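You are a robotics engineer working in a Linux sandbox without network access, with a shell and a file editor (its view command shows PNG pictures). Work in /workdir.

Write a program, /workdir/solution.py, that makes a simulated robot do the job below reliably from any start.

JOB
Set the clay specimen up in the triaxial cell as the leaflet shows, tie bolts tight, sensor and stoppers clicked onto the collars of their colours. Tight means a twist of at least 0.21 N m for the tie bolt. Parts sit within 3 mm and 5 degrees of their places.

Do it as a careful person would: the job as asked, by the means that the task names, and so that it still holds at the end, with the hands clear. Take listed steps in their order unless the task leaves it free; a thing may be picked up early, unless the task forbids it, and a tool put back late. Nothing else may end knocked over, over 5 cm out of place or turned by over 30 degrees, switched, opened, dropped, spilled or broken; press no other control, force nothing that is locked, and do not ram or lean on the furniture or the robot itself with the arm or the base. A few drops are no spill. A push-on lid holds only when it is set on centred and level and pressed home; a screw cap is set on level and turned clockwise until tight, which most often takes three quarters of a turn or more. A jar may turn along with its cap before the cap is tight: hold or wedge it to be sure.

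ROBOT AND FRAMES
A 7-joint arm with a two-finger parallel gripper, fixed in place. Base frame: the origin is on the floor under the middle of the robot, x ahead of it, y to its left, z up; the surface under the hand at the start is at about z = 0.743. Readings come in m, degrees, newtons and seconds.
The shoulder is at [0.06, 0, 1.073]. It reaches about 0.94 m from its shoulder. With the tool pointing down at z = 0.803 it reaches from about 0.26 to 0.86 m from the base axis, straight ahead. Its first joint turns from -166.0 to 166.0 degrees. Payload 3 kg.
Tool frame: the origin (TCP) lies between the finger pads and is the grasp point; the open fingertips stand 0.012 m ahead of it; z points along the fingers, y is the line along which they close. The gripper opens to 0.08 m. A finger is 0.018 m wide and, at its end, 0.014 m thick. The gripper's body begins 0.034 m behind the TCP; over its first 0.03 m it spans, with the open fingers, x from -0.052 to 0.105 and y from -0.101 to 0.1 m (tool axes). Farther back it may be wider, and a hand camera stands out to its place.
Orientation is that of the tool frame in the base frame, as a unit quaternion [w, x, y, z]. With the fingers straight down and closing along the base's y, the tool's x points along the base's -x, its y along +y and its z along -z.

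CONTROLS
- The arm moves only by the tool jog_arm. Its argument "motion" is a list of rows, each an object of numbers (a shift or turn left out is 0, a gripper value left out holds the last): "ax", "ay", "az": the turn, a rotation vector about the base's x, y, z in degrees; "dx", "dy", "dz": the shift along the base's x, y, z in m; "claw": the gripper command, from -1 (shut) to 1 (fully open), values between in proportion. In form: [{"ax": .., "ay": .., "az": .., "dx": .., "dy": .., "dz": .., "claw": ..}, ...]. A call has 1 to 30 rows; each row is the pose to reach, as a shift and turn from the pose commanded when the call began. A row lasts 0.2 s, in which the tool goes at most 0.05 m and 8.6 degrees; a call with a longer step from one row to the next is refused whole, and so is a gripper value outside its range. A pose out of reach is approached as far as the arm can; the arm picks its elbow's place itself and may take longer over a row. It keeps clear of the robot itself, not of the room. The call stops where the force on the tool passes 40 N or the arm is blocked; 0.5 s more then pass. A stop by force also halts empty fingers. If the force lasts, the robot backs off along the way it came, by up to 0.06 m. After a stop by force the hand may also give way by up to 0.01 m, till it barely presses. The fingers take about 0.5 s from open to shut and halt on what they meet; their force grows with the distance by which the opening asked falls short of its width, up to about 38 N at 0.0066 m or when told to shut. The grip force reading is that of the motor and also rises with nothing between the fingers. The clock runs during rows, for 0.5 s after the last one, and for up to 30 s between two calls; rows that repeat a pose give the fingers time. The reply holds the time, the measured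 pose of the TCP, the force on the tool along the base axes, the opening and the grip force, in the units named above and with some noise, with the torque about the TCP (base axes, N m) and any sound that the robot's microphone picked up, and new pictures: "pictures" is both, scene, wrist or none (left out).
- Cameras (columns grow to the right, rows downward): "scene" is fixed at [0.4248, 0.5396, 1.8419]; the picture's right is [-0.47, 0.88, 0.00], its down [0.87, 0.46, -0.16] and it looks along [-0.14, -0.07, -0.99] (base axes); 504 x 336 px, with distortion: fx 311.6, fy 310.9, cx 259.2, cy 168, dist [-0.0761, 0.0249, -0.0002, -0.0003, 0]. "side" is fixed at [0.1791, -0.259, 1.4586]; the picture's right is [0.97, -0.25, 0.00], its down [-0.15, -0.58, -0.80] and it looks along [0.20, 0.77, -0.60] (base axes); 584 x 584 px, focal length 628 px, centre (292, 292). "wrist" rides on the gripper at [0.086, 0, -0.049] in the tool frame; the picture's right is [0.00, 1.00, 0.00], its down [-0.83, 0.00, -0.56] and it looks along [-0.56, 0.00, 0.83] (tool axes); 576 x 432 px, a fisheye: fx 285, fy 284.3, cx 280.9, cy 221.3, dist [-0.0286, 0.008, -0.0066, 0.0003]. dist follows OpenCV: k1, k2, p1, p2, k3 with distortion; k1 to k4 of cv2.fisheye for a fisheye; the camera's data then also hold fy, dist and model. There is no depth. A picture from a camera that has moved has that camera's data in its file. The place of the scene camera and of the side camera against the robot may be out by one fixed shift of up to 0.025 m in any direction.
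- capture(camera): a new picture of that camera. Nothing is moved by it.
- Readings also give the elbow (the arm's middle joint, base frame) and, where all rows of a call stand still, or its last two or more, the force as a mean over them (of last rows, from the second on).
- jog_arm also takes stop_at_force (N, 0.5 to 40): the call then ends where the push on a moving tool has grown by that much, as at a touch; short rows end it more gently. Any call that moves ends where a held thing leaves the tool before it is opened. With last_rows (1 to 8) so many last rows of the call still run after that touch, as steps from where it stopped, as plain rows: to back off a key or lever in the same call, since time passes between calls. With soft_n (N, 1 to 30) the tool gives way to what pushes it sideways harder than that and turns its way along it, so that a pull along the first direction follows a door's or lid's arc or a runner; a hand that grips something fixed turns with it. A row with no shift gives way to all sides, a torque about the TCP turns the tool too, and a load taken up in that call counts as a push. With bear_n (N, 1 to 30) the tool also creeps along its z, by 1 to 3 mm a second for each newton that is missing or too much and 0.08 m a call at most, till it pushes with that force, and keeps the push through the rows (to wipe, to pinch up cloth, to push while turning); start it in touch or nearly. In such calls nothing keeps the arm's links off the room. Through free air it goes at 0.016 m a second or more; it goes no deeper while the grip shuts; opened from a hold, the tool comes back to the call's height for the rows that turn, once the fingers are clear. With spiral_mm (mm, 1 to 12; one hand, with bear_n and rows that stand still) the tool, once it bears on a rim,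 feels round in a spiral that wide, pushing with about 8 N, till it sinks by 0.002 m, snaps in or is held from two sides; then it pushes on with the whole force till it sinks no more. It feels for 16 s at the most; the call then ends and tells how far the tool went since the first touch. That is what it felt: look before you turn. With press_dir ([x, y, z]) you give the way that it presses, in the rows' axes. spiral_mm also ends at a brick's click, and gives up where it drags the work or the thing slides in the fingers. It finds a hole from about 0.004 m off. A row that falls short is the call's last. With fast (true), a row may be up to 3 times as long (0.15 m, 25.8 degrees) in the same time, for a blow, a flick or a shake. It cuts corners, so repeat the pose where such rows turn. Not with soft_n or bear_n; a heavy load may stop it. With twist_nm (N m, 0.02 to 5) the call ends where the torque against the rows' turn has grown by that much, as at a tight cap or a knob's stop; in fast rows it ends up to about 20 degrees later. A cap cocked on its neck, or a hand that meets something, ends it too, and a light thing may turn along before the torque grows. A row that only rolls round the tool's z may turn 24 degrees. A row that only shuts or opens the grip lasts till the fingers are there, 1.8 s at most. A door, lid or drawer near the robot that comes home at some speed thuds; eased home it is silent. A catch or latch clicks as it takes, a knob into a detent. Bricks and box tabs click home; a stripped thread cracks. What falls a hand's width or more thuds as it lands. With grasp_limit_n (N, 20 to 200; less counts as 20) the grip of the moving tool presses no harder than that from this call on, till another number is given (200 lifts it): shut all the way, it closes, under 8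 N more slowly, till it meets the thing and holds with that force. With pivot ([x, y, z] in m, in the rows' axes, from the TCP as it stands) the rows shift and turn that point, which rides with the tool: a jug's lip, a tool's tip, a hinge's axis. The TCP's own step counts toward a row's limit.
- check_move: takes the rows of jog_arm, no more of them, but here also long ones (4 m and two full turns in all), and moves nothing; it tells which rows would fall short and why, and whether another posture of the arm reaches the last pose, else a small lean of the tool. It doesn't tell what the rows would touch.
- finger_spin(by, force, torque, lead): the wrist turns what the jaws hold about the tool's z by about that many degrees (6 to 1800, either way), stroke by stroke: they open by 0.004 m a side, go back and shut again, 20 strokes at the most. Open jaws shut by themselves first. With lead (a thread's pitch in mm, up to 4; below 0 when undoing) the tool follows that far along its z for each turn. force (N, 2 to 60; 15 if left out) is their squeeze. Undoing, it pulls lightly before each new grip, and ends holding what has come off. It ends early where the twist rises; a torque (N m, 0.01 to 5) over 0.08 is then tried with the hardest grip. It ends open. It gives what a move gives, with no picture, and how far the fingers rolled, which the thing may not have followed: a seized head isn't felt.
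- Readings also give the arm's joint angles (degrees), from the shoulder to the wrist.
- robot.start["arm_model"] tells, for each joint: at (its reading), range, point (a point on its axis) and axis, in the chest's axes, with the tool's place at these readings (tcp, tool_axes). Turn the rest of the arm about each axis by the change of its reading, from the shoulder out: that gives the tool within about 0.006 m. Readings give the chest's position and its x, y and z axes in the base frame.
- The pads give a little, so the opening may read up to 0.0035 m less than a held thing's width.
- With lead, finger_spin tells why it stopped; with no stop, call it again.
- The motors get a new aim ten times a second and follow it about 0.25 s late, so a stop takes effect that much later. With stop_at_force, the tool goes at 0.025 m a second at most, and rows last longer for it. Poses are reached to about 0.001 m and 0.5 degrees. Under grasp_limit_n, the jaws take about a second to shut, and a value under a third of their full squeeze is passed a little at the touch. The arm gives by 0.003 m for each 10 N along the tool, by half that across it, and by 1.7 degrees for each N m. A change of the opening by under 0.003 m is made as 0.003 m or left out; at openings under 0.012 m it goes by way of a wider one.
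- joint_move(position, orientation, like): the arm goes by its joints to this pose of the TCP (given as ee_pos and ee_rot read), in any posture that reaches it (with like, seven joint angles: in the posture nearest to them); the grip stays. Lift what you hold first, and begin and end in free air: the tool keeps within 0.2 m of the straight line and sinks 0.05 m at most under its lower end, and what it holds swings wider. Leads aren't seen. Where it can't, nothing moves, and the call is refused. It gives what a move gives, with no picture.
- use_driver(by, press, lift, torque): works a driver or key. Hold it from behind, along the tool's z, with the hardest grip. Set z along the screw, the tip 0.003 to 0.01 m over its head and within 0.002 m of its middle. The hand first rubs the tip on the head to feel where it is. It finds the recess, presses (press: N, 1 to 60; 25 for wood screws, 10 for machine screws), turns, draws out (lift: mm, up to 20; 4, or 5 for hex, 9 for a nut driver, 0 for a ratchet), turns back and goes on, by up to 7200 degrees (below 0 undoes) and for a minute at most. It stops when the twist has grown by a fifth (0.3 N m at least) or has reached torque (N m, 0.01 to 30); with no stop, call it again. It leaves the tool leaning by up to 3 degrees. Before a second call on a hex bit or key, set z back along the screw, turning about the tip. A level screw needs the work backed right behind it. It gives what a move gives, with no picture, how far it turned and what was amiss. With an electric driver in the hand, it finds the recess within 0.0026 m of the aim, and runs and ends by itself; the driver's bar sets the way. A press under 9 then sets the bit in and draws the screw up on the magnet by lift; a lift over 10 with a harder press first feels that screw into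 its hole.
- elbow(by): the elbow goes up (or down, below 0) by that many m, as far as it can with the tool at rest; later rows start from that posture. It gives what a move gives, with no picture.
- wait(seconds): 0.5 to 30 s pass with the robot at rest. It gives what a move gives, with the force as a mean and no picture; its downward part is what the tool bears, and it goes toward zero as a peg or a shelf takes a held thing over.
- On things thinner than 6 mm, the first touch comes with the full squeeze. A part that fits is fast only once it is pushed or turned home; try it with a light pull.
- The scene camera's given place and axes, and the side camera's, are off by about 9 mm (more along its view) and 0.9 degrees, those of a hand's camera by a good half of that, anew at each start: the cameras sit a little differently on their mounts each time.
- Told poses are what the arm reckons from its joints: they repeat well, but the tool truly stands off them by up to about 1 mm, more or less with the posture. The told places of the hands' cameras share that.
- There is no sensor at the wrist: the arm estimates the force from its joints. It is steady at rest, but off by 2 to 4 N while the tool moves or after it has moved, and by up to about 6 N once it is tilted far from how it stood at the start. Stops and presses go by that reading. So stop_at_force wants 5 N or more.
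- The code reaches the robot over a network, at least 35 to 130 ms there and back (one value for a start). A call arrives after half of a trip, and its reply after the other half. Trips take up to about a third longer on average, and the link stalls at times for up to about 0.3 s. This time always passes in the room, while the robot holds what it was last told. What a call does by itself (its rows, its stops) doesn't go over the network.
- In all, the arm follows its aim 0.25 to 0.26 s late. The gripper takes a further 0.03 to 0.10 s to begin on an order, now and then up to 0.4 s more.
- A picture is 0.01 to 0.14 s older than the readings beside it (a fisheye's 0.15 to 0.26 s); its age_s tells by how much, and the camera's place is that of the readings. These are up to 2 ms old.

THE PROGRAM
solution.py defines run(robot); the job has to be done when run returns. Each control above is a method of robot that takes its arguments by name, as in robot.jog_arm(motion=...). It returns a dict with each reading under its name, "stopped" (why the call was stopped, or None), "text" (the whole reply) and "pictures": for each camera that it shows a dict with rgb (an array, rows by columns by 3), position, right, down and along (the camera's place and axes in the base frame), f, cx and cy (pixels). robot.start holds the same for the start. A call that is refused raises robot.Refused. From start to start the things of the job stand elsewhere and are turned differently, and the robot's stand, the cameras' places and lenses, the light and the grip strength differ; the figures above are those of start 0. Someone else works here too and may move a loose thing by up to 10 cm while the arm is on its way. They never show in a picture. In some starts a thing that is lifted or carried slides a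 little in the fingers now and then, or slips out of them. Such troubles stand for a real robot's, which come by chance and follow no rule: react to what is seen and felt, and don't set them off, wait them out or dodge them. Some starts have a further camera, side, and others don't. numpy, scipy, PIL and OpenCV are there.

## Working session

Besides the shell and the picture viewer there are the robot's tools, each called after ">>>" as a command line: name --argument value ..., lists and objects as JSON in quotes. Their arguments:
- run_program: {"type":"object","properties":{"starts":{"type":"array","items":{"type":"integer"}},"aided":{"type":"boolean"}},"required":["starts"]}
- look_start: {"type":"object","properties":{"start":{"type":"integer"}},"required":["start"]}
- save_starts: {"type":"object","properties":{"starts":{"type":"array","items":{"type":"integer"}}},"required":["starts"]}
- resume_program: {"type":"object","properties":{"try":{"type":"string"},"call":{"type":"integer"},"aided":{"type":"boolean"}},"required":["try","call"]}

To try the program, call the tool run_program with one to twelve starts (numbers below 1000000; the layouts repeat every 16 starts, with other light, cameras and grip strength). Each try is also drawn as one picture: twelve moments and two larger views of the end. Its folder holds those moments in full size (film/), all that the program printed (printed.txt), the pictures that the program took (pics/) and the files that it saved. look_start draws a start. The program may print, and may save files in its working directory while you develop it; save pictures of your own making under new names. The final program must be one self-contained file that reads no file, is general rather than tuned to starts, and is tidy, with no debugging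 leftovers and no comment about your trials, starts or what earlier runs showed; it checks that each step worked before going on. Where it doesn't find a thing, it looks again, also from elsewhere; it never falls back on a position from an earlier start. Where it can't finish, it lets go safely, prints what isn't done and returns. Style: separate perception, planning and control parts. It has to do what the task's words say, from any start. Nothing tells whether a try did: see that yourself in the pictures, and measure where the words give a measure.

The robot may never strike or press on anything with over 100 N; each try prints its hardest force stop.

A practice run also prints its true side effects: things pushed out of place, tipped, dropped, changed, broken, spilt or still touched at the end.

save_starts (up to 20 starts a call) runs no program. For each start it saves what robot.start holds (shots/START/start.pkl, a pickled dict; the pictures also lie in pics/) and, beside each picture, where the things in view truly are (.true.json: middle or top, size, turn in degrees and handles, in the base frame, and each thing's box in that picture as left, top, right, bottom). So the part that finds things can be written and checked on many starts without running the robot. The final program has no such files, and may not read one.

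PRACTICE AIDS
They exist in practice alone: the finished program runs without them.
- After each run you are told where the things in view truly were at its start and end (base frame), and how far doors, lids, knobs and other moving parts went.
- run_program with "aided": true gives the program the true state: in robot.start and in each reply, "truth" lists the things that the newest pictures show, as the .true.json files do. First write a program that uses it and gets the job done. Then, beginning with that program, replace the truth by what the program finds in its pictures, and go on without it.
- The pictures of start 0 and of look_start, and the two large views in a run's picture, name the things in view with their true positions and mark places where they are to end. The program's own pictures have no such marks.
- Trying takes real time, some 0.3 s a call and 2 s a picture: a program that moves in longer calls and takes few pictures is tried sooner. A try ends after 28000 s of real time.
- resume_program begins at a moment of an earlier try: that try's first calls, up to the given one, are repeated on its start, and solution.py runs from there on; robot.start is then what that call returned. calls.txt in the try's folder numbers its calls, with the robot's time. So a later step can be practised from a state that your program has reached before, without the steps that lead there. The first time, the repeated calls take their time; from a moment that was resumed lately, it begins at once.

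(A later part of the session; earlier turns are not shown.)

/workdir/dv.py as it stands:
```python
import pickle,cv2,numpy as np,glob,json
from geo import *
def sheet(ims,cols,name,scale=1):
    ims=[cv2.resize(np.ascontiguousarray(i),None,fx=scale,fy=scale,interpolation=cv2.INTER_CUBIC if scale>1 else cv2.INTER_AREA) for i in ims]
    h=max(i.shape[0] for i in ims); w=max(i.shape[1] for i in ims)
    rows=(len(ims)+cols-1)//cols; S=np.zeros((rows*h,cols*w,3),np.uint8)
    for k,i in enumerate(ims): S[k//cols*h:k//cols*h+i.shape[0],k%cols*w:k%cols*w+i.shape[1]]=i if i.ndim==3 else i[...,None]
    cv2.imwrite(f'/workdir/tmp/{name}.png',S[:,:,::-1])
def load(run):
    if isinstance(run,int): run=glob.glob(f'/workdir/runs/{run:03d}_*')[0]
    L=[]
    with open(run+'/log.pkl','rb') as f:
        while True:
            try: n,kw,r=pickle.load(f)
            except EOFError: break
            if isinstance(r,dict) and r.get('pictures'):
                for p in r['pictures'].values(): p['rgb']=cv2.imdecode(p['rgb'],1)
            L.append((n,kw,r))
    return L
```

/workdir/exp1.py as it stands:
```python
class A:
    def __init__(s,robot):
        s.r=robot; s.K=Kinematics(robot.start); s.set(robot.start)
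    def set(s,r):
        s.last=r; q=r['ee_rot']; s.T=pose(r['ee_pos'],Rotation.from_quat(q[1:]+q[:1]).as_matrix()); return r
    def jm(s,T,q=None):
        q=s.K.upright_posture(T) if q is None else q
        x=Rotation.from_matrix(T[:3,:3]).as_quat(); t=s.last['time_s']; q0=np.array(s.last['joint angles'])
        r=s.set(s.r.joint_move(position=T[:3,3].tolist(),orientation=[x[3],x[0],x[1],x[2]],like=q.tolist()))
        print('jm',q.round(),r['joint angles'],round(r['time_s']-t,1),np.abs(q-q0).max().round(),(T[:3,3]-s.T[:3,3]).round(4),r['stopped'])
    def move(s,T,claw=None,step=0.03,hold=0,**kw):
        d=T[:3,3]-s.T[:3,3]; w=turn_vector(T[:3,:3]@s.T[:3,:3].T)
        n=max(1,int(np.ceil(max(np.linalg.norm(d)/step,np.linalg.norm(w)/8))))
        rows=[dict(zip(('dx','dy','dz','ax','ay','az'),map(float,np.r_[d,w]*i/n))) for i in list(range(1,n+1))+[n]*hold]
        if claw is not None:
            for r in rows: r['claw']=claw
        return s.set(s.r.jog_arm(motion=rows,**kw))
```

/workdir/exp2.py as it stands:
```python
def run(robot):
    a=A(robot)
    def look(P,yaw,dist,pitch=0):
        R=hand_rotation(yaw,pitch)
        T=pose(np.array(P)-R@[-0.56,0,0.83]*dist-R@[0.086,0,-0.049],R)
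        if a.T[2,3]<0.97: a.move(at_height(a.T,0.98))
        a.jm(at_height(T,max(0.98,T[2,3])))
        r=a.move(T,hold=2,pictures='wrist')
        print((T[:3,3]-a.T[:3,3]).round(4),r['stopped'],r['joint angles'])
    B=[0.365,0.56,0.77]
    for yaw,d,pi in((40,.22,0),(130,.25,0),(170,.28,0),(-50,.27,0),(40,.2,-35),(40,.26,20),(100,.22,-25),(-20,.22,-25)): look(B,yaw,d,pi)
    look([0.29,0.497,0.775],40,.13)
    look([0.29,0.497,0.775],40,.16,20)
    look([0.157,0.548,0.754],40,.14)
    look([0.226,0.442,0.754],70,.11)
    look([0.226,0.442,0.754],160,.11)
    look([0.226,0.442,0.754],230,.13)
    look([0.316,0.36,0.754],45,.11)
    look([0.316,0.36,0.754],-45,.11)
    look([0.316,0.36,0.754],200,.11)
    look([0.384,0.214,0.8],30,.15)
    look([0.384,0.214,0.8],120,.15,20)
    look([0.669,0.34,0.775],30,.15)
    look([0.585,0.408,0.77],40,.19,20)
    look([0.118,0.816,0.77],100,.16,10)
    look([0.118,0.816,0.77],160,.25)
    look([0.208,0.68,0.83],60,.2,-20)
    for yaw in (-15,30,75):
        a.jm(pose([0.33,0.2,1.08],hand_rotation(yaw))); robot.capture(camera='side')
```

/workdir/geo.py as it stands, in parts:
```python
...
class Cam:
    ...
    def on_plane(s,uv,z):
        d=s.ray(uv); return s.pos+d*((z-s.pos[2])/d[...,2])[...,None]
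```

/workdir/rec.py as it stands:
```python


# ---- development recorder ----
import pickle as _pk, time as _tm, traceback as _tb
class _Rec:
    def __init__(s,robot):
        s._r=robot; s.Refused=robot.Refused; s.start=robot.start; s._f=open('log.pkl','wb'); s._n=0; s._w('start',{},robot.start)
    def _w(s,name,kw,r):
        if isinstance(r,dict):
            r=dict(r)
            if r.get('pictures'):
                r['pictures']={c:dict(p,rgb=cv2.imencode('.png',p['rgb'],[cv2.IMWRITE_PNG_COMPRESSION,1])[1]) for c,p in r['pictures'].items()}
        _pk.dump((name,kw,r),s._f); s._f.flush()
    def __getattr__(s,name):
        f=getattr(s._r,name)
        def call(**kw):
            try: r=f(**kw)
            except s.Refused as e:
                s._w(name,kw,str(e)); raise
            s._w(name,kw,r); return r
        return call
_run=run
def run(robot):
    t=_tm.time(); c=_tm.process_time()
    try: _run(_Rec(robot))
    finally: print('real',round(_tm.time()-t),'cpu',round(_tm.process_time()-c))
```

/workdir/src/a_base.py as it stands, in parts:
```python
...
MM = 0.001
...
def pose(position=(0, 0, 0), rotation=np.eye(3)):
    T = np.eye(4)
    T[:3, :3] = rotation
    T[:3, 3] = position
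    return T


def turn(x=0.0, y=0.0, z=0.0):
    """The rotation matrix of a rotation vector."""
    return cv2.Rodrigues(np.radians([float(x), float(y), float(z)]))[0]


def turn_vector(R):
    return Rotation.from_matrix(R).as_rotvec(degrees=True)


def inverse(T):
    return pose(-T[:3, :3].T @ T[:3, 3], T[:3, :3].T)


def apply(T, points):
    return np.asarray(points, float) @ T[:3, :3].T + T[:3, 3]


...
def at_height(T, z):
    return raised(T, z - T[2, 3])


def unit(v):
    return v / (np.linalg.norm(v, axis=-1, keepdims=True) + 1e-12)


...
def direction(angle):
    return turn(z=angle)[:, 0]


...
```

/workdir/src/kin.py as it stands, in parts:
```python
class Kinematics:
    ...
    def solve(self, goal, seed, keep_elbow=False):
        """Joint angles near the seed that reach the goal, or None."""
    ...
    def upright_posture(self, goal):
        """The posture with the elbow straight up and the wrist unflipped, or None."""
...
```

```bash
cd /workdir; python3 - <<'E'
s=open('exp2.py').read()
s=s.replace("        if a.T[2,3]<0.97","        if a.K.upright_posture(at_height(T,max(0.98,T[2,3]))) is None or a.K.upright_posture(T) is None: print('skip',P,yaw); return\n        if a.T[2,3]<0.97").replace("(40,.2,-35)","(40,.2,-25)")
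open('exp2.py','w').write(s)
E
cat src/a_base.py src/kin.py exp1.py exp2.py rec.py > solution.py
```

```text
(no output)
```

>>> run_program --starts '[0]' --aided true

```text
start 0: the program ran to its end; ended at 155 s after 74 calls; force stops 1, the hardest at 42 N; side effects: none; picture: runs/005_start0/film.png
truly, at the start (base frame, m): porous disc middle [0.556, 0.432, 0.768], turned 51.0 degrees; clay specimen middle [0.083, 0.642, 0.781], turned 117.0 degrees; porous disc middle [0.614, 0.384, 0.768], turned 51.0 degrees; top platen middle [0.005, 0.747, 0.751], turned 106.0 degrees; cell wall middle [0.208, 0.68, 0.808], turned -30.0 degrees; cell head middle [0.118, 0.816, 0.764], turned -39.0 degrees; loading piston middle [0.384, 0.214, 0.787], turned 72.0 degrees; steel ball middle [0.669, 0.34, 0.775], turned 51.0 degrees; tie bolt middle [0.617, 0.466, 0.841], turned 51.0 degrees; tie bolt middle [0.664, 0.428, 0.841], turned 51.0 degrees; tie bolt middle [0.71, 0.39, 0.841], turned 51.0 degrees; blue stopper middle [0.226, 0.442, 0.754], turned -19.0 degrees; pressure sensor middle [0.316, 0.36, 0.754], turned -45.0 degrees; red stopper middle [0.157, 0.548, 0.754], turned 16.0 degrees; cell base middle [0.35, 0.548, 0.766], turned -50.0 degrees
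truly, at the end (base frame, m): porous disc middle [0.556, 0.432, 0.768], turned 51.0 degrees; clay specimen middle [0.083, 0.642, 0.781], turned 117.0 degrees; porous disc middle [0.614, 0.384, 0.768], turned 51.0 degrees; top platen middle [0.005, 0.747, 0.751], turned 106.0 degrees; cell wall middle [0.208, 0.68, 0.808], turned -30.0 degrees; cell head middle [0.118, 0.816, 0.764], turned -39.0 degrees; loading piston middle [0.384, 0.214, 0.787], turned 72.0 degrees; steel ball middle [0.669, 0.34, 0.775], turned 51.0 degrees; tie bolt middle [0.617, 0.466, 0.841], turned 51.0 degrees; tie bolt middle [0.664, 0.428, 0.841], turned 51.0 degrees; tie bolt middle [0.712, 0.391, 0.841], turned 51.0 degrees; blue stopper middle [0.226, 0.442, 0.754], turned -19.0 degrees; pressure sensor middle [0.316, 0.36, 0.754], turned -45.0 degrees; red stopper middle [0.157, 0.548, 0.754], turned 16.0 degrees
 0.   46. -160.] [69.1, -7.7, 0.9, 142.2, 0.3, 45.2, -160.4] 2.5 72.0 [-0.0002 -0.0005 -0.0001] None
[0.     0.0002 0.0003] None [67.4, 16.0, 2.3, 144.5, -1.5, 19.8, -159.0]
jm [ 54.  -7.   0. 141.   0.  46.   9.] [49.0, -6.7, 5.1, 141.1, 1.1, 45.4, 8.0] 4.8 170.0 [-0.0001 -0.      0.0004] None
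[ 0.0004  0.0001 -0.0001] None [52.4, 19.3, 1.4, 142.9, -2.0, 17.9, 10.7]
jm [ 51. -11.   0. 146.   0.  45.  96.] [45.9, -11.2, 5.6, 145.9, 1.4, 45.3, 95.5] 2.9 88.0 [-0.0004 -0.0002 -0.0002] None
[0.0008 0.0006 0.0001] None [49.6, 16.6, 1.5, 148.2, -2.0, 15.2, 98.0]
jm [  56.  -14.    0.  149.    0.   45. -144.] [58.0, -14.0, -1.6, 148.9, -0.8, 45.0, -142.7] 6.4 239.0 [-0.0002  0.0001  0.0001] None
[ 0.0001 -0.0001 -0.0005] None [56.4, 15.0, 0.1, 151.1, 1.1, 13.9, -144.7]
jm [ 33. -20.   0. 154.   0.  45.   3.] [32.8, -19.6, 0.7, 154.3, 0.1, 45.3, 3.5] 4.3 148.0 [-0.0002 -0.0003  0.0003] None
[ 0.0003  0.0002 -0.0005] None [32.5, -3.7, 0.9, 158.1, 0.9, 25.8, 2.6]
jm [  23.  -18.    0.  153.   26.   51. -114.] [25.2, -18.2, -2.1, 153.1, 25.2, 50.6, -113.8] 3.6 118.0 [ 0.0002 -0.0005  0.0004] None
[-0.0001  0.0009 -0.0004] None [28.6, -1.8, -2.6, 155.3, 37.8, 33.7, -127.2]
jm [29. 31.  0. 87.  0. 61. -1.] [30.2, 31.6, -1.2, 87.0, 0.5, 61.6, -1.1] 3.5 113.0 [-0.0003 -0.0001  0.0001] None
[-0.007  -0.0041 -0.0288] stopped in row 7: the force on the tool passed its limit at 42 N (the readings are from after the stop); the commanded pose is now the measured one [29.0, 38.2, 0.1, 93.4, 1.3, 43.5, -1.9]
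jm [ 38.  10.   0. 128.   2.  23.  -4.] [32.6, 9.6, 5.0, 127.7, 0.3, 22.6, -2.6] 1.9 38.0 [ 0.     -0.0007 -0.0005] None
[0.0004 0.0003 0.0003] None [36.4, 23.5, 1.3, 128.5, 1.3, 8.0, -3.9]
jm [ 85.  48.   0.  62.   3.  60. -16.] [84.2, 48.2, 1.7, 61.7, 1.0, 60.5, -15.3] 2.7 66.0 [ 0.0005 -0.0005 -0.0001] None
[-0.0003  0.0007  0.    ] None [83.2, 56.8, 3.0, 65.6, 0.7, 47.8, -15.8]
skip [0.118, 0.816, 0.77] 160
jm [76. 53.  0. 48.  5. 98. 16.] [76.4, 53.0, -1.4, 48.2, 6.2, 97.9, 15.2] 1.7 38.0 [ 0.0002  0.0004 -0.0002] None
[-0.0006 -0.0001  0.    ] None [76.2, 54.1, -1.1, 50.7, 6.2, 94.7, 14.7]
jm [ 37. -39.   0. 154.  -0.  66.  52.] [35.3, -39.3, 1.1, 153.6, 0.6, 65.5, 50.9] 3.8 103.0 [-0.0005  0.0002  0.0001] None
jm [ 37. -39.   0. 154.  -0.  66.   7.] [36.5, -39.2, 0.1, 153.6, 0.1, 65.6, 6.2] 2.0 44.0 [-0.0003 -0.0003  0.0001] None
jm [ 37. -39.   0. 154.  -0.  66. -38.] [36.7, -39.1, -0.3, 153.5, 0.0, 65.7, -38.7] 2.0 45.0 [-0.0004 -0.0003 -0.0001] None
real 87 cpu 1
```

```bash
cd /workdir; python3 -c "
from dv import *
L=load(5)[1:]
W=[r['pictures']['wrist']['rgb'][::-1,::-1] for n,k,r in L if 'wrist' in r.get('pictures',{})]
print(len(W))
sheet([w[110:300,190:400] for w in W[8:23]],5,'b',1.8)
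sheet([r['pictures']['side']['rgb'][100:500,100:500] for n,k,r in L if 'side' in r.get('pictures',{})],3,'c')
"
```

```text
23
```

View /workdir/tmp/b.png

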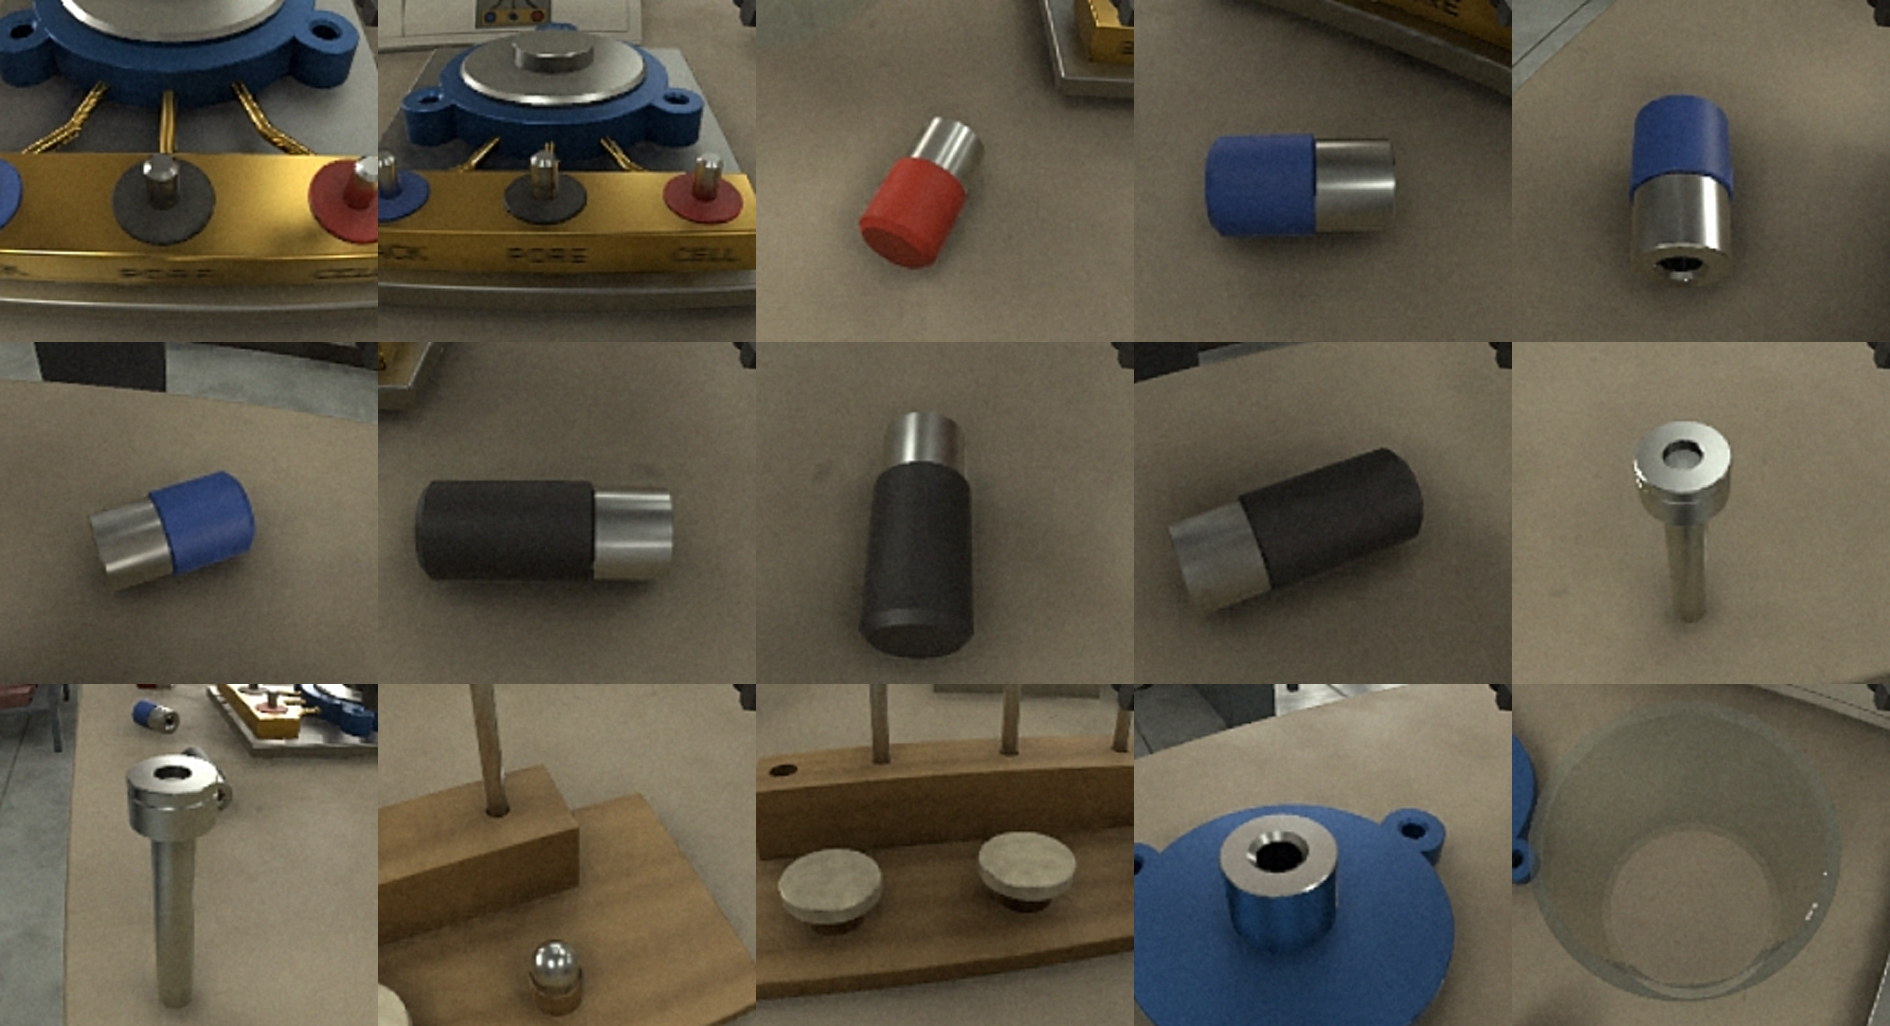

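View /workdir/tmp/c.png

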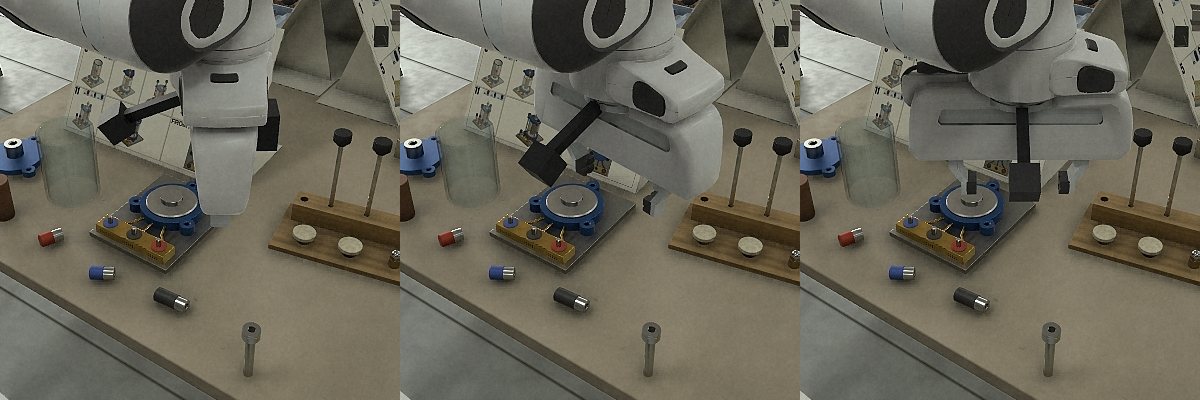

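```bash
cd /workdir; cat > src/b_solids.py <<'E'
# ======================================================================================
# Shapes
# ======================================================================================

class Drum:
    """An upright cylinder or tube in a part's own frame, given in millimetres."""

    def __init__(self, radius, bottom, top, at=(0, 0), bore=0.0, colour=None, edges="bts"):
        self.radius, self.bottom, self.top, self.bore = radius * MM, bottom * MM, top * MM, bore * MM
        self.at = np.array(at, float) * MM
        self.colour = colour
        self.edges = edges  # which edges show: b(ottom), t(op), s(ides), i(nner top)

    def ring(self, radius, z, spacing):
        a = np.linspace(0, 2 * np.pi, max(8, int(2 * np.pi * radius / spacing)), endpoint=False)
        c, s = np.cos(a), np.sin(a)
        return np.c_[self.at[0] + radius * c, self.at[1] + radius * s, z + 0 * a], np.c_[-s, c, 0 * a]

    def outline(self, eye, spacing):
        """Runs of edge points with their tangents, as seen from the eye."""
        rings = {"b": (self.radius, self.bottom), "t": (self.radius, self.top), "i": (self.bore, self.top)}
        runs = [self.ring(*rings[edge], spacing) for edge in self.edges if edge in rings]
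        toward = eye[:2] - self.at
        if "s" in self.edges and np.linalg.norm(toward) > 1.05 * self.radius:
            half = np.arccos(self.radius / np.linalg.norm(toward))
            for a in np.arctan2(toward[1], toward[0]) + np.array([-half, half]):
                foot = self.at + self.radius * np.array([np.cos(a), np.sin(a)])
                runs.append(line_run(np.r_[foot, self.bottom], np.r_[foot, self.top], spacing))
        return runs

    def hides(self, points, eye, grow):
        ray, offset = eye - points, points[:, :2] - self.at
        a = (ray[:, :2] ** 2).sum(1) + 1e-14
        b = (ray[:, :2] * offset).sum(1)
        square = b * b - a * ((offset ** 2).sum(1) - (self.radius + grow) ** 2)
        root = np.sqrt(np.maximum(square, 0))
        ends = (np.array([[self.bottom - grow], [self.top + grow]]) - points[:, 2]) / (ray[:, 2] + 1e-12)
        enter = np.maximum(np.maximum((-b - root) / a, ends.min(0)), 0)
        leave = np.minimum(np.minimum((-b + root) / a, ends.max(0)), 1)
        return (square > 0) & (enter < leave)

    def gap_to(self, points):
        r = np.linalg.norm(points[:, :2] - self.at, axis=1)
        across = np.maximum(r - self.radius, self.bore - r if self.bore else -1)
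        along = np.maximum(points[:, 2] - self.top, self.bottom - points[:, 2])
        return outside_distance(np.c_[across, along])

    def skin(self, spacing):
        """Points on the surface."""
        count = max(1, int(np.ceil((self.top - self.bottom) / spacing)))
        rings = [(self.radius, z) for z in np.linspace(self.bottom, self.top, count + 1)]
        rings += itertools.product(np.arange(self.radius - spacing, self.bore, -spacing), (self.bottom, self.top))
        return np.vstack([self.ring(r, z, spacing)[0] for r, z in rings])

    def core(self):
        """Points well inside, which show the solid's colour from any side."""
        r = (self.radius + self.bore) / 2
        heights = self.bottom + np.array([0.3, 0.7]) * (self.top - self.bottom)
        return np.vstack([self.ring(r, z, 1.0)[0] for z in heights])


class Block:
    """A box in a part's own frame, given in millimetres."""

    def __init__(self, low, high, colour=None, edges="t"):
        self.low, self.high = np.array(low, float) * MM, np.array(high, float) * MM
        self.colour = colour
        self.edges = edges  # which edges show: b(ottom), t(op)

    def outline(self, eye, spacing):
        (x0, y0, z0), (x1, y1, z1) = self.low, self.high
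        runs = []
        for edge in self.edges:
            z = z1 if edge == "t" else z0
            corners = np.array([[x0, y0, z], [x1, y0, z], [x1, y1, z], [x0, y1, z]])
            runs += [line_run(corners[i - 1], corners[i], spacing) for i in range(4)]
        return runs

    def hides(self, points, eye, grow):
        ends = (np.array([[self.low - grow], [self.high + grow]]) - points) / (eye - points + 1e-12)
        return np.maximum(ends.min(0).max(1), 0) < np.minimum(ends.max(0).min(1), 1)

    def gap_to(self, points):
        return outside_distance(np.maximum(points - self.high, self.low - points))

    def skin(self, spacing):
        counts = np.ceil((self.high - self.low) / spacing).astype(int) + 1
        points = grid(*map(np.linspace, self.low, self.high, counts))
        return points[self.gap_to(points) > -1e-9]

    def core(self):
        return self.low + grid([0.1, 0.3, 0.7, 0.9], [0.25, 0.75], [0.9]) * (self.high - self.low)


def grid(*axes):
    return np.stack(np.meshgrid(*axes, indexing="ij"), -1).reshape(-1, len(axes))


def line_run(start, end, spacing):
    count = max(1, int(np.linalg.norm(end - start) / spacing))
    shares = (np.arange(count)[:, None] + 0.5) / count
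    return start + shares * (end - start), np.tile(unit(end - start), (count, 1))


def outside_distance(excess):
    return np.linalg.norm(np.maximum(excess, 0), axis=1) + np.minimum(excess.max(1), 0)


class Shape:
    """A rigid thing made of drums and blocks."""

    def __init__(self, *solids, clear=False):
        self.solids = solids
        self.clear = clear

    def outline(self, eye, spacing):
        """The edge points that the eye sees, their tangents and the number of their run."""
        runs = [run for solid in self.solids for run in solid.outline(eye, spacing)]
        points, tangents = (np.vstack(column) for column in zip(*runs))
        numbers = np.repeat(np.arange(len(runs)), [len(run[0]) for run in runs])
        seen = ~self.hides(points, eye, -0.1 * MM)
        return points[seen], tangents[seen], numbers[seen]

    def hides(self, points, eye, grow):
        if self.clear:
            return np.zeros(len(points), bool)
        return np.any([solid.hides(points, eye, grow) for solid in self.solids], axis=0)

    def gap_to(self, points):
        return np.min([solid.gap_to(points) for solid in self.solids], axis=0)

    def skin(self, spacing):
        return np.vstack([solid.skin(spacing) for solid in self.solids])


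E
cat > src/d_view.py <<'E'
# ======================================================================================
# Perception
# ======================================================================================

def sample(image, pixels):
    """Bilinear samples of an image at any array of pixels; zero outside of it."""
    flat = np.asarray(pixels, np.float32).reshape(-1, 2)
    width = 1024
    padded = np.vstack([flat, np.zeros((width - len(flat) % width, 2), np.float32)])
    values = cv2.remap(image, padded.reshape(-1, width, 2), None, cv2.INTER_LINEAR)
    return values.reshape((-1,) + image.shape[2:])[:len(flat)].reshape(pixels.shape[:-1] + image.shape[2:])


class View:
    """A picture with its camera. `cover` lists what hides a share of it, as (shape, pose)."""

    def __init__(self, picture):
        axes = np.array([picture["right"], picture["down"], picture["along"]], float).T
        self.told = pose(picture["position"], Rotation.from_matrix(axes).as_matrix())
        self.pose = self.told
        self.focal = np.array([picture["f"], picture.get("fy", picture["f"])])
        self.centre = np.array([picture["cx"], picture["cy"]]) - PIXEL_ORIGIN
        self.lens = np.array(picture.get("dist", np.zeros(5)), float)
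        self.fisheye = picture.get("model") == "fisheye"
        self.cover = []
        rgb = np.asarray(picture["rgb"], np.float32)
        self.logs = np.log(cv2.GaussianBlur(rgb, (0, 0), 0.7) + 20)
        self.valid = self.lit_area(rgb)

    def lit_area(self, rgb):
        """1 where the lens draws the room, 0 in the black corners and at the border."""
        labels, _ = ndimage.label(cv2.blur(rgb.max(2), (5, 5)) < 12)
        corners = labels[[0, 0, -1, -1], [0, -1, 0, -1]]
        lit = ~np.isin(labels, corners[corners > 0])
        return ndimage.binary_erosion(lit, iterations=8).astype(np.float32)

    @property
    def eye(self):
        return self.pose[:3, 3]

    def pixels(self, local):
        """Pixels of points given in the camera's axes."""
        x, y, z, k = local[..., 0], local[..., 1], local[..., 2], self.lens
        r = np.hypot(x, y) + 1e-9
        if self.fisheye:
            angle = np.minimum(np.arctan2(r, z), 1.5)
            t = angle * angle
            scale = angle * (1 + t * (k[0] + t * (k[1] + t * (k[2] + t * k[3])))) / r
        else:
            z = np.maximum(z, 0.4 * r)
            t = (r / z) ** 2
            scale = (1 + t * (k[0] + t * (k[1] + t * k[4]))) / z
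        return local[..., :2] * scale[..., None] * self.focal + self.centre

    def project(self, points):
        return self.pixels(apply(inverse(self.pose), points))

    def shows(self, points, hidden_by=()):
        """Which points lie in the picture with nothing in front of them."""
        seen = sample(self.valid, self.project(points)) > 0.99
        for shape, T in list(self.cover) + list(hidden_by):
            back = inverse(T)
            seen &= ~shape.hides(apply(back, points), apply(back, self.eye), 1.0 * MM)
        return seen

    def pixel_size(self, point):
        return float(np.linalg.norm(point - self.eye) / self.focal[0])

    def normals(self, points, tangents):
        """The pixels of edge points, and the directions across the edge there."""
        pixels = self.project(points)
        along = unit(self.project(points + 1e-4 * tangents) - pixels)
        return pixels, np.stack([along[..., 1], -along[..., 0]], -1)

    def nearest_edges(self, pixels, normals, reach):
        """How far along each normal the likeliest edge lies, and its weight from 0 to 1."""
        steps = np.arange(-np.ceil(2 * reach) - 1.5, np.ceil(2 * reach) + 1.6, 0.5)
        along = np.stack([-normals[:, 1], normals[:, 0]], -1)
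        across = pixels[:, None] + steps[:, None] * normals[:, None]
        profile = np.mean([sample(self.logs, across + t * along[:, None]) for t in (-1.5, 0, 1.5)], axis=0)
        slope = np.linalg.norm(profile[:, 2:] - profile[:, :-2], axis=2)
        before, here, after = slope[:, :-2], slope[:, 1:-1], slope[:, 2:]
        merit = ((here >= before) & (here > after)) * np.sqrt(here) * here ** 2 / (here ** 2 + FAINT_EDGE ** 2)
        merit *= np.exp(-0.5 * (steps[2:-2] / reach) ** 2)
        best = np.arange(len(pixels)), merit.argmax(1)
        curve = np.minimum(before[best] - 2 * here[best] + after[best], -1e-9)
        offsets = steps[2:-2][best[1]] + np.clip(0.25 * (before[best] - after[best]) / curve, -0.5, 0.5)
        return offsets, (merit[best] > 0) * here[best] ** 2 / (here[best] ** 2 + FAINT_EDGE ** 2)


class EdgeMatch:
    """A shape's outline in one view, tied to the edges found near it."""

    def __init__(self, view, shape, T, reach, hidden_by=()):
        spacing = 2.5 * view.pixel_size(T[:3, 3])
        points, tangents, _ = shape.outline(apply(inverse(T), view.eye), spacing)
        seen = view.shows(apply(T, points), hidden_by)
        self.view, self.points, self.share = view, points[seen], seen.mean()
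        pixels, self.normals = view.normals(apply(T, self.points), tangents[seen] @ T[:3, :3].T)
        self.offsets, self.weights = view.nearest_edges(pixels, self.normals, reach)
        self.found = pixels + self.offsets[:, None] * self.normals

    def errors(self, T):
        return ((self.view.project(apply(T, self.points)) - self.found) * self.normals).sum(1)


def robust_solve(errors, values, weights, slack, scale):
    """Gauss-Newton steps on pixel errors, outliers set aside; slack bounds each value loosely."""
    base = errors(values)
    J = np.array([errors(values + 0.02 * e) - base for e in np.eye(len(values))]).T / 0.02
    prior = np.diag(1 / np.square(slack))
    step = np.zeros(len(values))
    for _ in range(4):
        w = weights / (1 + ((base + J @ step) / scale) ** 2) ** 2
        step = -np.linalg.solve(J.T @ (J * w[:, None]) + prior, J.T @ (w * base) + prior @ values)
    return values + step


def nudged(T, values, about=None):
    """T shifted by values[:3] (mm) and turned by values[3:] about a point (its origin)."""
    about = T[:3, 3] if about is None else about
    R = turn(*values[3:6])
    return pose(about + values[:3] * MM - R @ about, R) @ T


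E
cat >> dv.py <<'E'
def draw(view,rgb,items,scale=3,pad=14,box=None,gain=1.0,hidden=()):
    im=cv2.resize(np.clip(rgb*gain,0,255).astype(np.uint8),None,fx=scale,fy=scale,interpolation=cv2.INTER_CUBIC); allp=[]
    for k,(shape,T) in enumerate(items):
        Ti=np.linalg.inv(T); P,_,_=shape.outline(Ti[:3,:3]@view.eye+Ti[:3,3],2.5*view.pixel_size(T[:3,3])); P=P@T[:3,:3].T+T[:3,3]
        allp.append(view.project(P)); uv=view.project(P[view.shows(P,hidden)])
        for u in (uv+0.5)*scale-0.5: cv2.circle(im,(int(round(u[0])),int(round(u[1]))),0 if scale<3 else 1,[(0,255,0),(255,0,255),(255,255,0),(0,255,255)][k%4],-1)
    if box=='all': return im[::-1,::-1]
    a=np.vstack(allp); lo=np.maximum(a.min(0)-pad,0)*scale; hi=np.maximum((a.max(0)+pad)*scale,lo+5)
    im=im[int(lo[1]):int(hi[1]),int(lo[0]):int(hi[0])][::-1,::-1]
    return im if im.size else np.zeros((5,5,3),np.uint8)
E
cat > /tmp/g.py <<'E'
import sys; sys.path.insert(0,'/workdir')
from dv import *
L=pickle.load(open('runs/003_start0/log.pkl','rb'))
c=Cam(L[0]['pictures']['wrist'])
f=lambda u,v,z:(Rot.from_euler('z',50,degrees=True).apply(c.on_plane([575-u/1.7,431-v/1.7],z)-[0.35,0.548,0])*1000).round(1)[:2]
for n,u,v,z in (('lugL',355,436,.773),('lugR',620,436,.773),('lugB',490,270,.773),('lugLo',327,436,.773),('ringL',361,385,.773),('ringR',615,385,.773),('spL',384,375,.777),('spR',591,375,.777),('ped',487,353,.789),('cL',344,610,.775),('cM',485,619,.775),('cMl',447,619,.775),('cR',628,612,.775),('m1',301,567,.774),('m2',674,568,.774),('m3',682,646,.774),('m4',292,642,.774),('p1',287,655,.755),('p2',690,660,.755),('p3',630,271,.755),('p4',353,271,.755)): print(n,f(u,v,z))
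E
python3 /tmp/g.py
```

```text
lugL [-56.8 -12.6]
lugR [ 49.4 -13. ]
lugB [-2.7 78.4]
lugLo [-69. -13.]
ringL [-57.6  11.6]
ringR [50.4 10.9]
spL [-46.8  14.1]
spR [39.6 13.6]
ped [-3.3 16.6]
cL [-53.5 -82.7]
cM [ -4.1 -83. ]
cMl [-16.9 -83.3]
cR [ 45.2 -83.1]
m1 [-72.  -68.3]
m2 [ 64.2 -68.5]
m3 [ 64.6 -98.6]
m4 [-73.1 -97.7]
p1 [ -83.2 -104.3]
p2 [  74.8 -105.9]
p3 [76.1 96.7]
p4 [-81.5  98.3]
```

```bash
cd /workdir; cat > /tmp/fitbase.py <<'E'
import sys; sys.path.insert(0,'/workdir')
from dv import *
for f in ('a_base','b_solids','d_view'): exec(open(f'/workdir/src/{f}.py').read())
PIXEL_ORIGIN=float(sys.argv[1]) if len(sys.argv)>1 else 0.5; FAINT_EDGE=0.04
L3=pickle.load(open('runs/003_start0/log.pkl','rb')); P3=[l['pictures']['wrist'] for l in L3 if 'wrist' in l['pictures']]
P5=[r['pictures']['wrist'] for n,k,r in load(5)[1:] if 'wrist' in r.get('pictures',{})]
pics=P3[:7]+P5[:10]
V=[View(p) for p in pics]
fing=Shape(Block((-10,39,-40),(10,68,13)),Block((-10,-68,-40),(10,-39,13)),Block((-25,-105,-100),(25,105,-32)))
mount=pose([0.0852,-0.0008,-0.0485],Rotation.from_euler('zyx',[90,-34.2,0],degrees=True).as_matrix())
for v in V: v.cover=[(fing,v.told@inverse(mount))]
D=dict(R=63,lr=12.5,lt=28,hr=6.5,rr=56,rt=28,sr=45,st=33,pr=19,pt=44,cy=-102,cx=52,cr=13.5,ct=31,mx=72,m0=-118,m1=-86,mt=30,px=80,p0=-124,p1=83,ptop=10)
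def base(d):
    g=type('o',(),d)
    return Shape(Block((-g.px,g.p0,0),(g.px,g.p1,g.ptop)),Drum(g.rr,g.ptop,g.rt,edges='ts'),Drum(g.sr,g.rt,g.st,edges='bt'),Drum(g.pr,g.st,g.pt,edges='t'),
      *[Drum(g.lr,g.ptop,g.lt,at=g.R*direction(a)[:2],bore=g.hr,edges='ts') for a in (90,210,330)],
      Block((-g.mx,g.m0,g.ptop),(g.mx,g.m1,g.mt)),*[Drum(g.cr,g.mt,g.ct,at=(x,g.cy),edges='t') for x in (-g.cx,0,g.cx)],*[Drum(4,g.ct,46,at=(x,g.cy),edges='') for x in (-g.cx,0,g.cx)])
def fitdims(V,make,D,T0,free,reaches,cam=False,slack=3,C0=None,fixed=()):
    keys=[k for k in D if k not in fixed]; x=np.zeros(12+len(keys))
    def un(x):
        d=dict(D); d.update({k:D[k]+x[12+i] for i,k in enumerate(keys)}); return nudged(T0,x[:6]),pose(x[6:9]*MM,turn(*x[9:12])),d
    for reach in reaches:
        T,C,d=un(x); S=make(d)
        if cam:
            for v in V: v.pose=v.told@C
        M=[EdgeMatch(v,S,T,reach) for v in V]
        dP=[]
        for m in M:
            eye=apply(inverse(T),m.view.eye); sp=2.5*m.view.pixel_size(T[:3,3]); J=[]
            allp=lambda S:np.vstack([r[0] for s in S.solids for r in s.outline(eye,sp)])
            A=allp(S); idx=np.linalg.norm(m.points[:,None]-A[None],axis=2).argmin(1)
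            for k in keys:
                e=dict(d); e[k]+=1e-6; J.append((allp(make(e))-A)[idx]/1e-6)
            dP.append((m.points.copy(),np.array(J)))
        x0=x.copy()
        def err(x):
            T,C,_=un(x); out=[]
            for m,(p,J) in zip(M,dP):
                if cam: m.view.pose=m.view.told@C
                m.points=p+np.tensordot(x[12:]-x0[12:],J,1); out.append(m.errors(T))
            return np.concatenate(out)
        w=np.concatenate([m.weights for m in M])
        x=robust_solve(err,x,w,list(free)+([10,10,10,1,1,1] if cam else [1e-6]*6)+[slack if reach<5 else 0.01]*len(keys),max(0.7,reach))
    e=err(x); T,C,d=un(x)
    print('med',np.median(np.abs(e[w>.5])).round(3),'T',T[:3,3].round(4),turn_vector(T[:3,:3]).round(2),'C',x[6:12].round(2)); print({k:round(float(v),1) for k,v in d.items()})
    return T,C,d
if __name__=='__main__':
    T0=pose([0.35,0.548,0.743]+direction(40)*0.02,turn(z=-50))
    T,C,d=fitdims(V,base,D,T0,[10,10,10,1e-4,1e-4,3],(8,8,6,6,5,4,4,3,3,2,2,1.5,1.5,1,1,1),cam=True)
    pickle.dump((T,C,d),open('/tmp/cal.pkl','wb'))
    sheet([draw(V[i],pics[i]['rgb'],[(base(d),T)],scale=2) for i in (1,12,15,16,9,11)],3,'a')
E
python3 /tmp/fitbase.py 0; python3 /tmp/fitbase.py 0.5
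```

```text
med 0.334 T [0.366  0.5611 0.7437] [  0.    -0.   -50.07] C [-4.3  -0.17  0.43 -0.46  0.02 -0.37]
{'R': 61.8, 'lr': 12.3, 'lt': 29.3, 'hr': 6.5, 'rr': 54.7, 'rt': 29.4, 'sr': 44.3, 'st': 32.9, 'pr': 19.1, 'pt': 43.5, 'cy': -101.7, 'cx': 50.0, 'cr': 12.9, 'ct': 30.0, 'mx': 69.2, 'm0': -117.4, 'm1': -85.9, 'mt': 28.4, 'px': 79.0, 'p0': -123.9, 'p1': 81.8, 'ptop': 10.5}Traceback (most recent call last):
  File "/tmp/fitbase.py", line 49, in <module>
    T,C,d=fitdims(V,base,D,T0,[10,10,10,1e-4,1e-4,3],(8,8,6,6,5,4,4,3,3,2,2,1.5,1.5,1,1,1),cam=True)
          ~~~~~~~^^^^^^^^^^^^^^^^^^^^^^^^^^^^^^^^^^^^^^^^^^^^^^^^^^^^^^^^^^^^^^^^^^^^^^^^^^^^^^^^^^^
  File "/tmp/fitbase.py", line 33, in fitdims
    e=dict(d); e[k]+=1e-6; J.append((allp(make(e))-A)[idx]/1e-6)
                                     ~~~~~~~~~~~~~^~
ValueError: operands could not be broadcast together with shapes (1060,3) (1054,3) 
```

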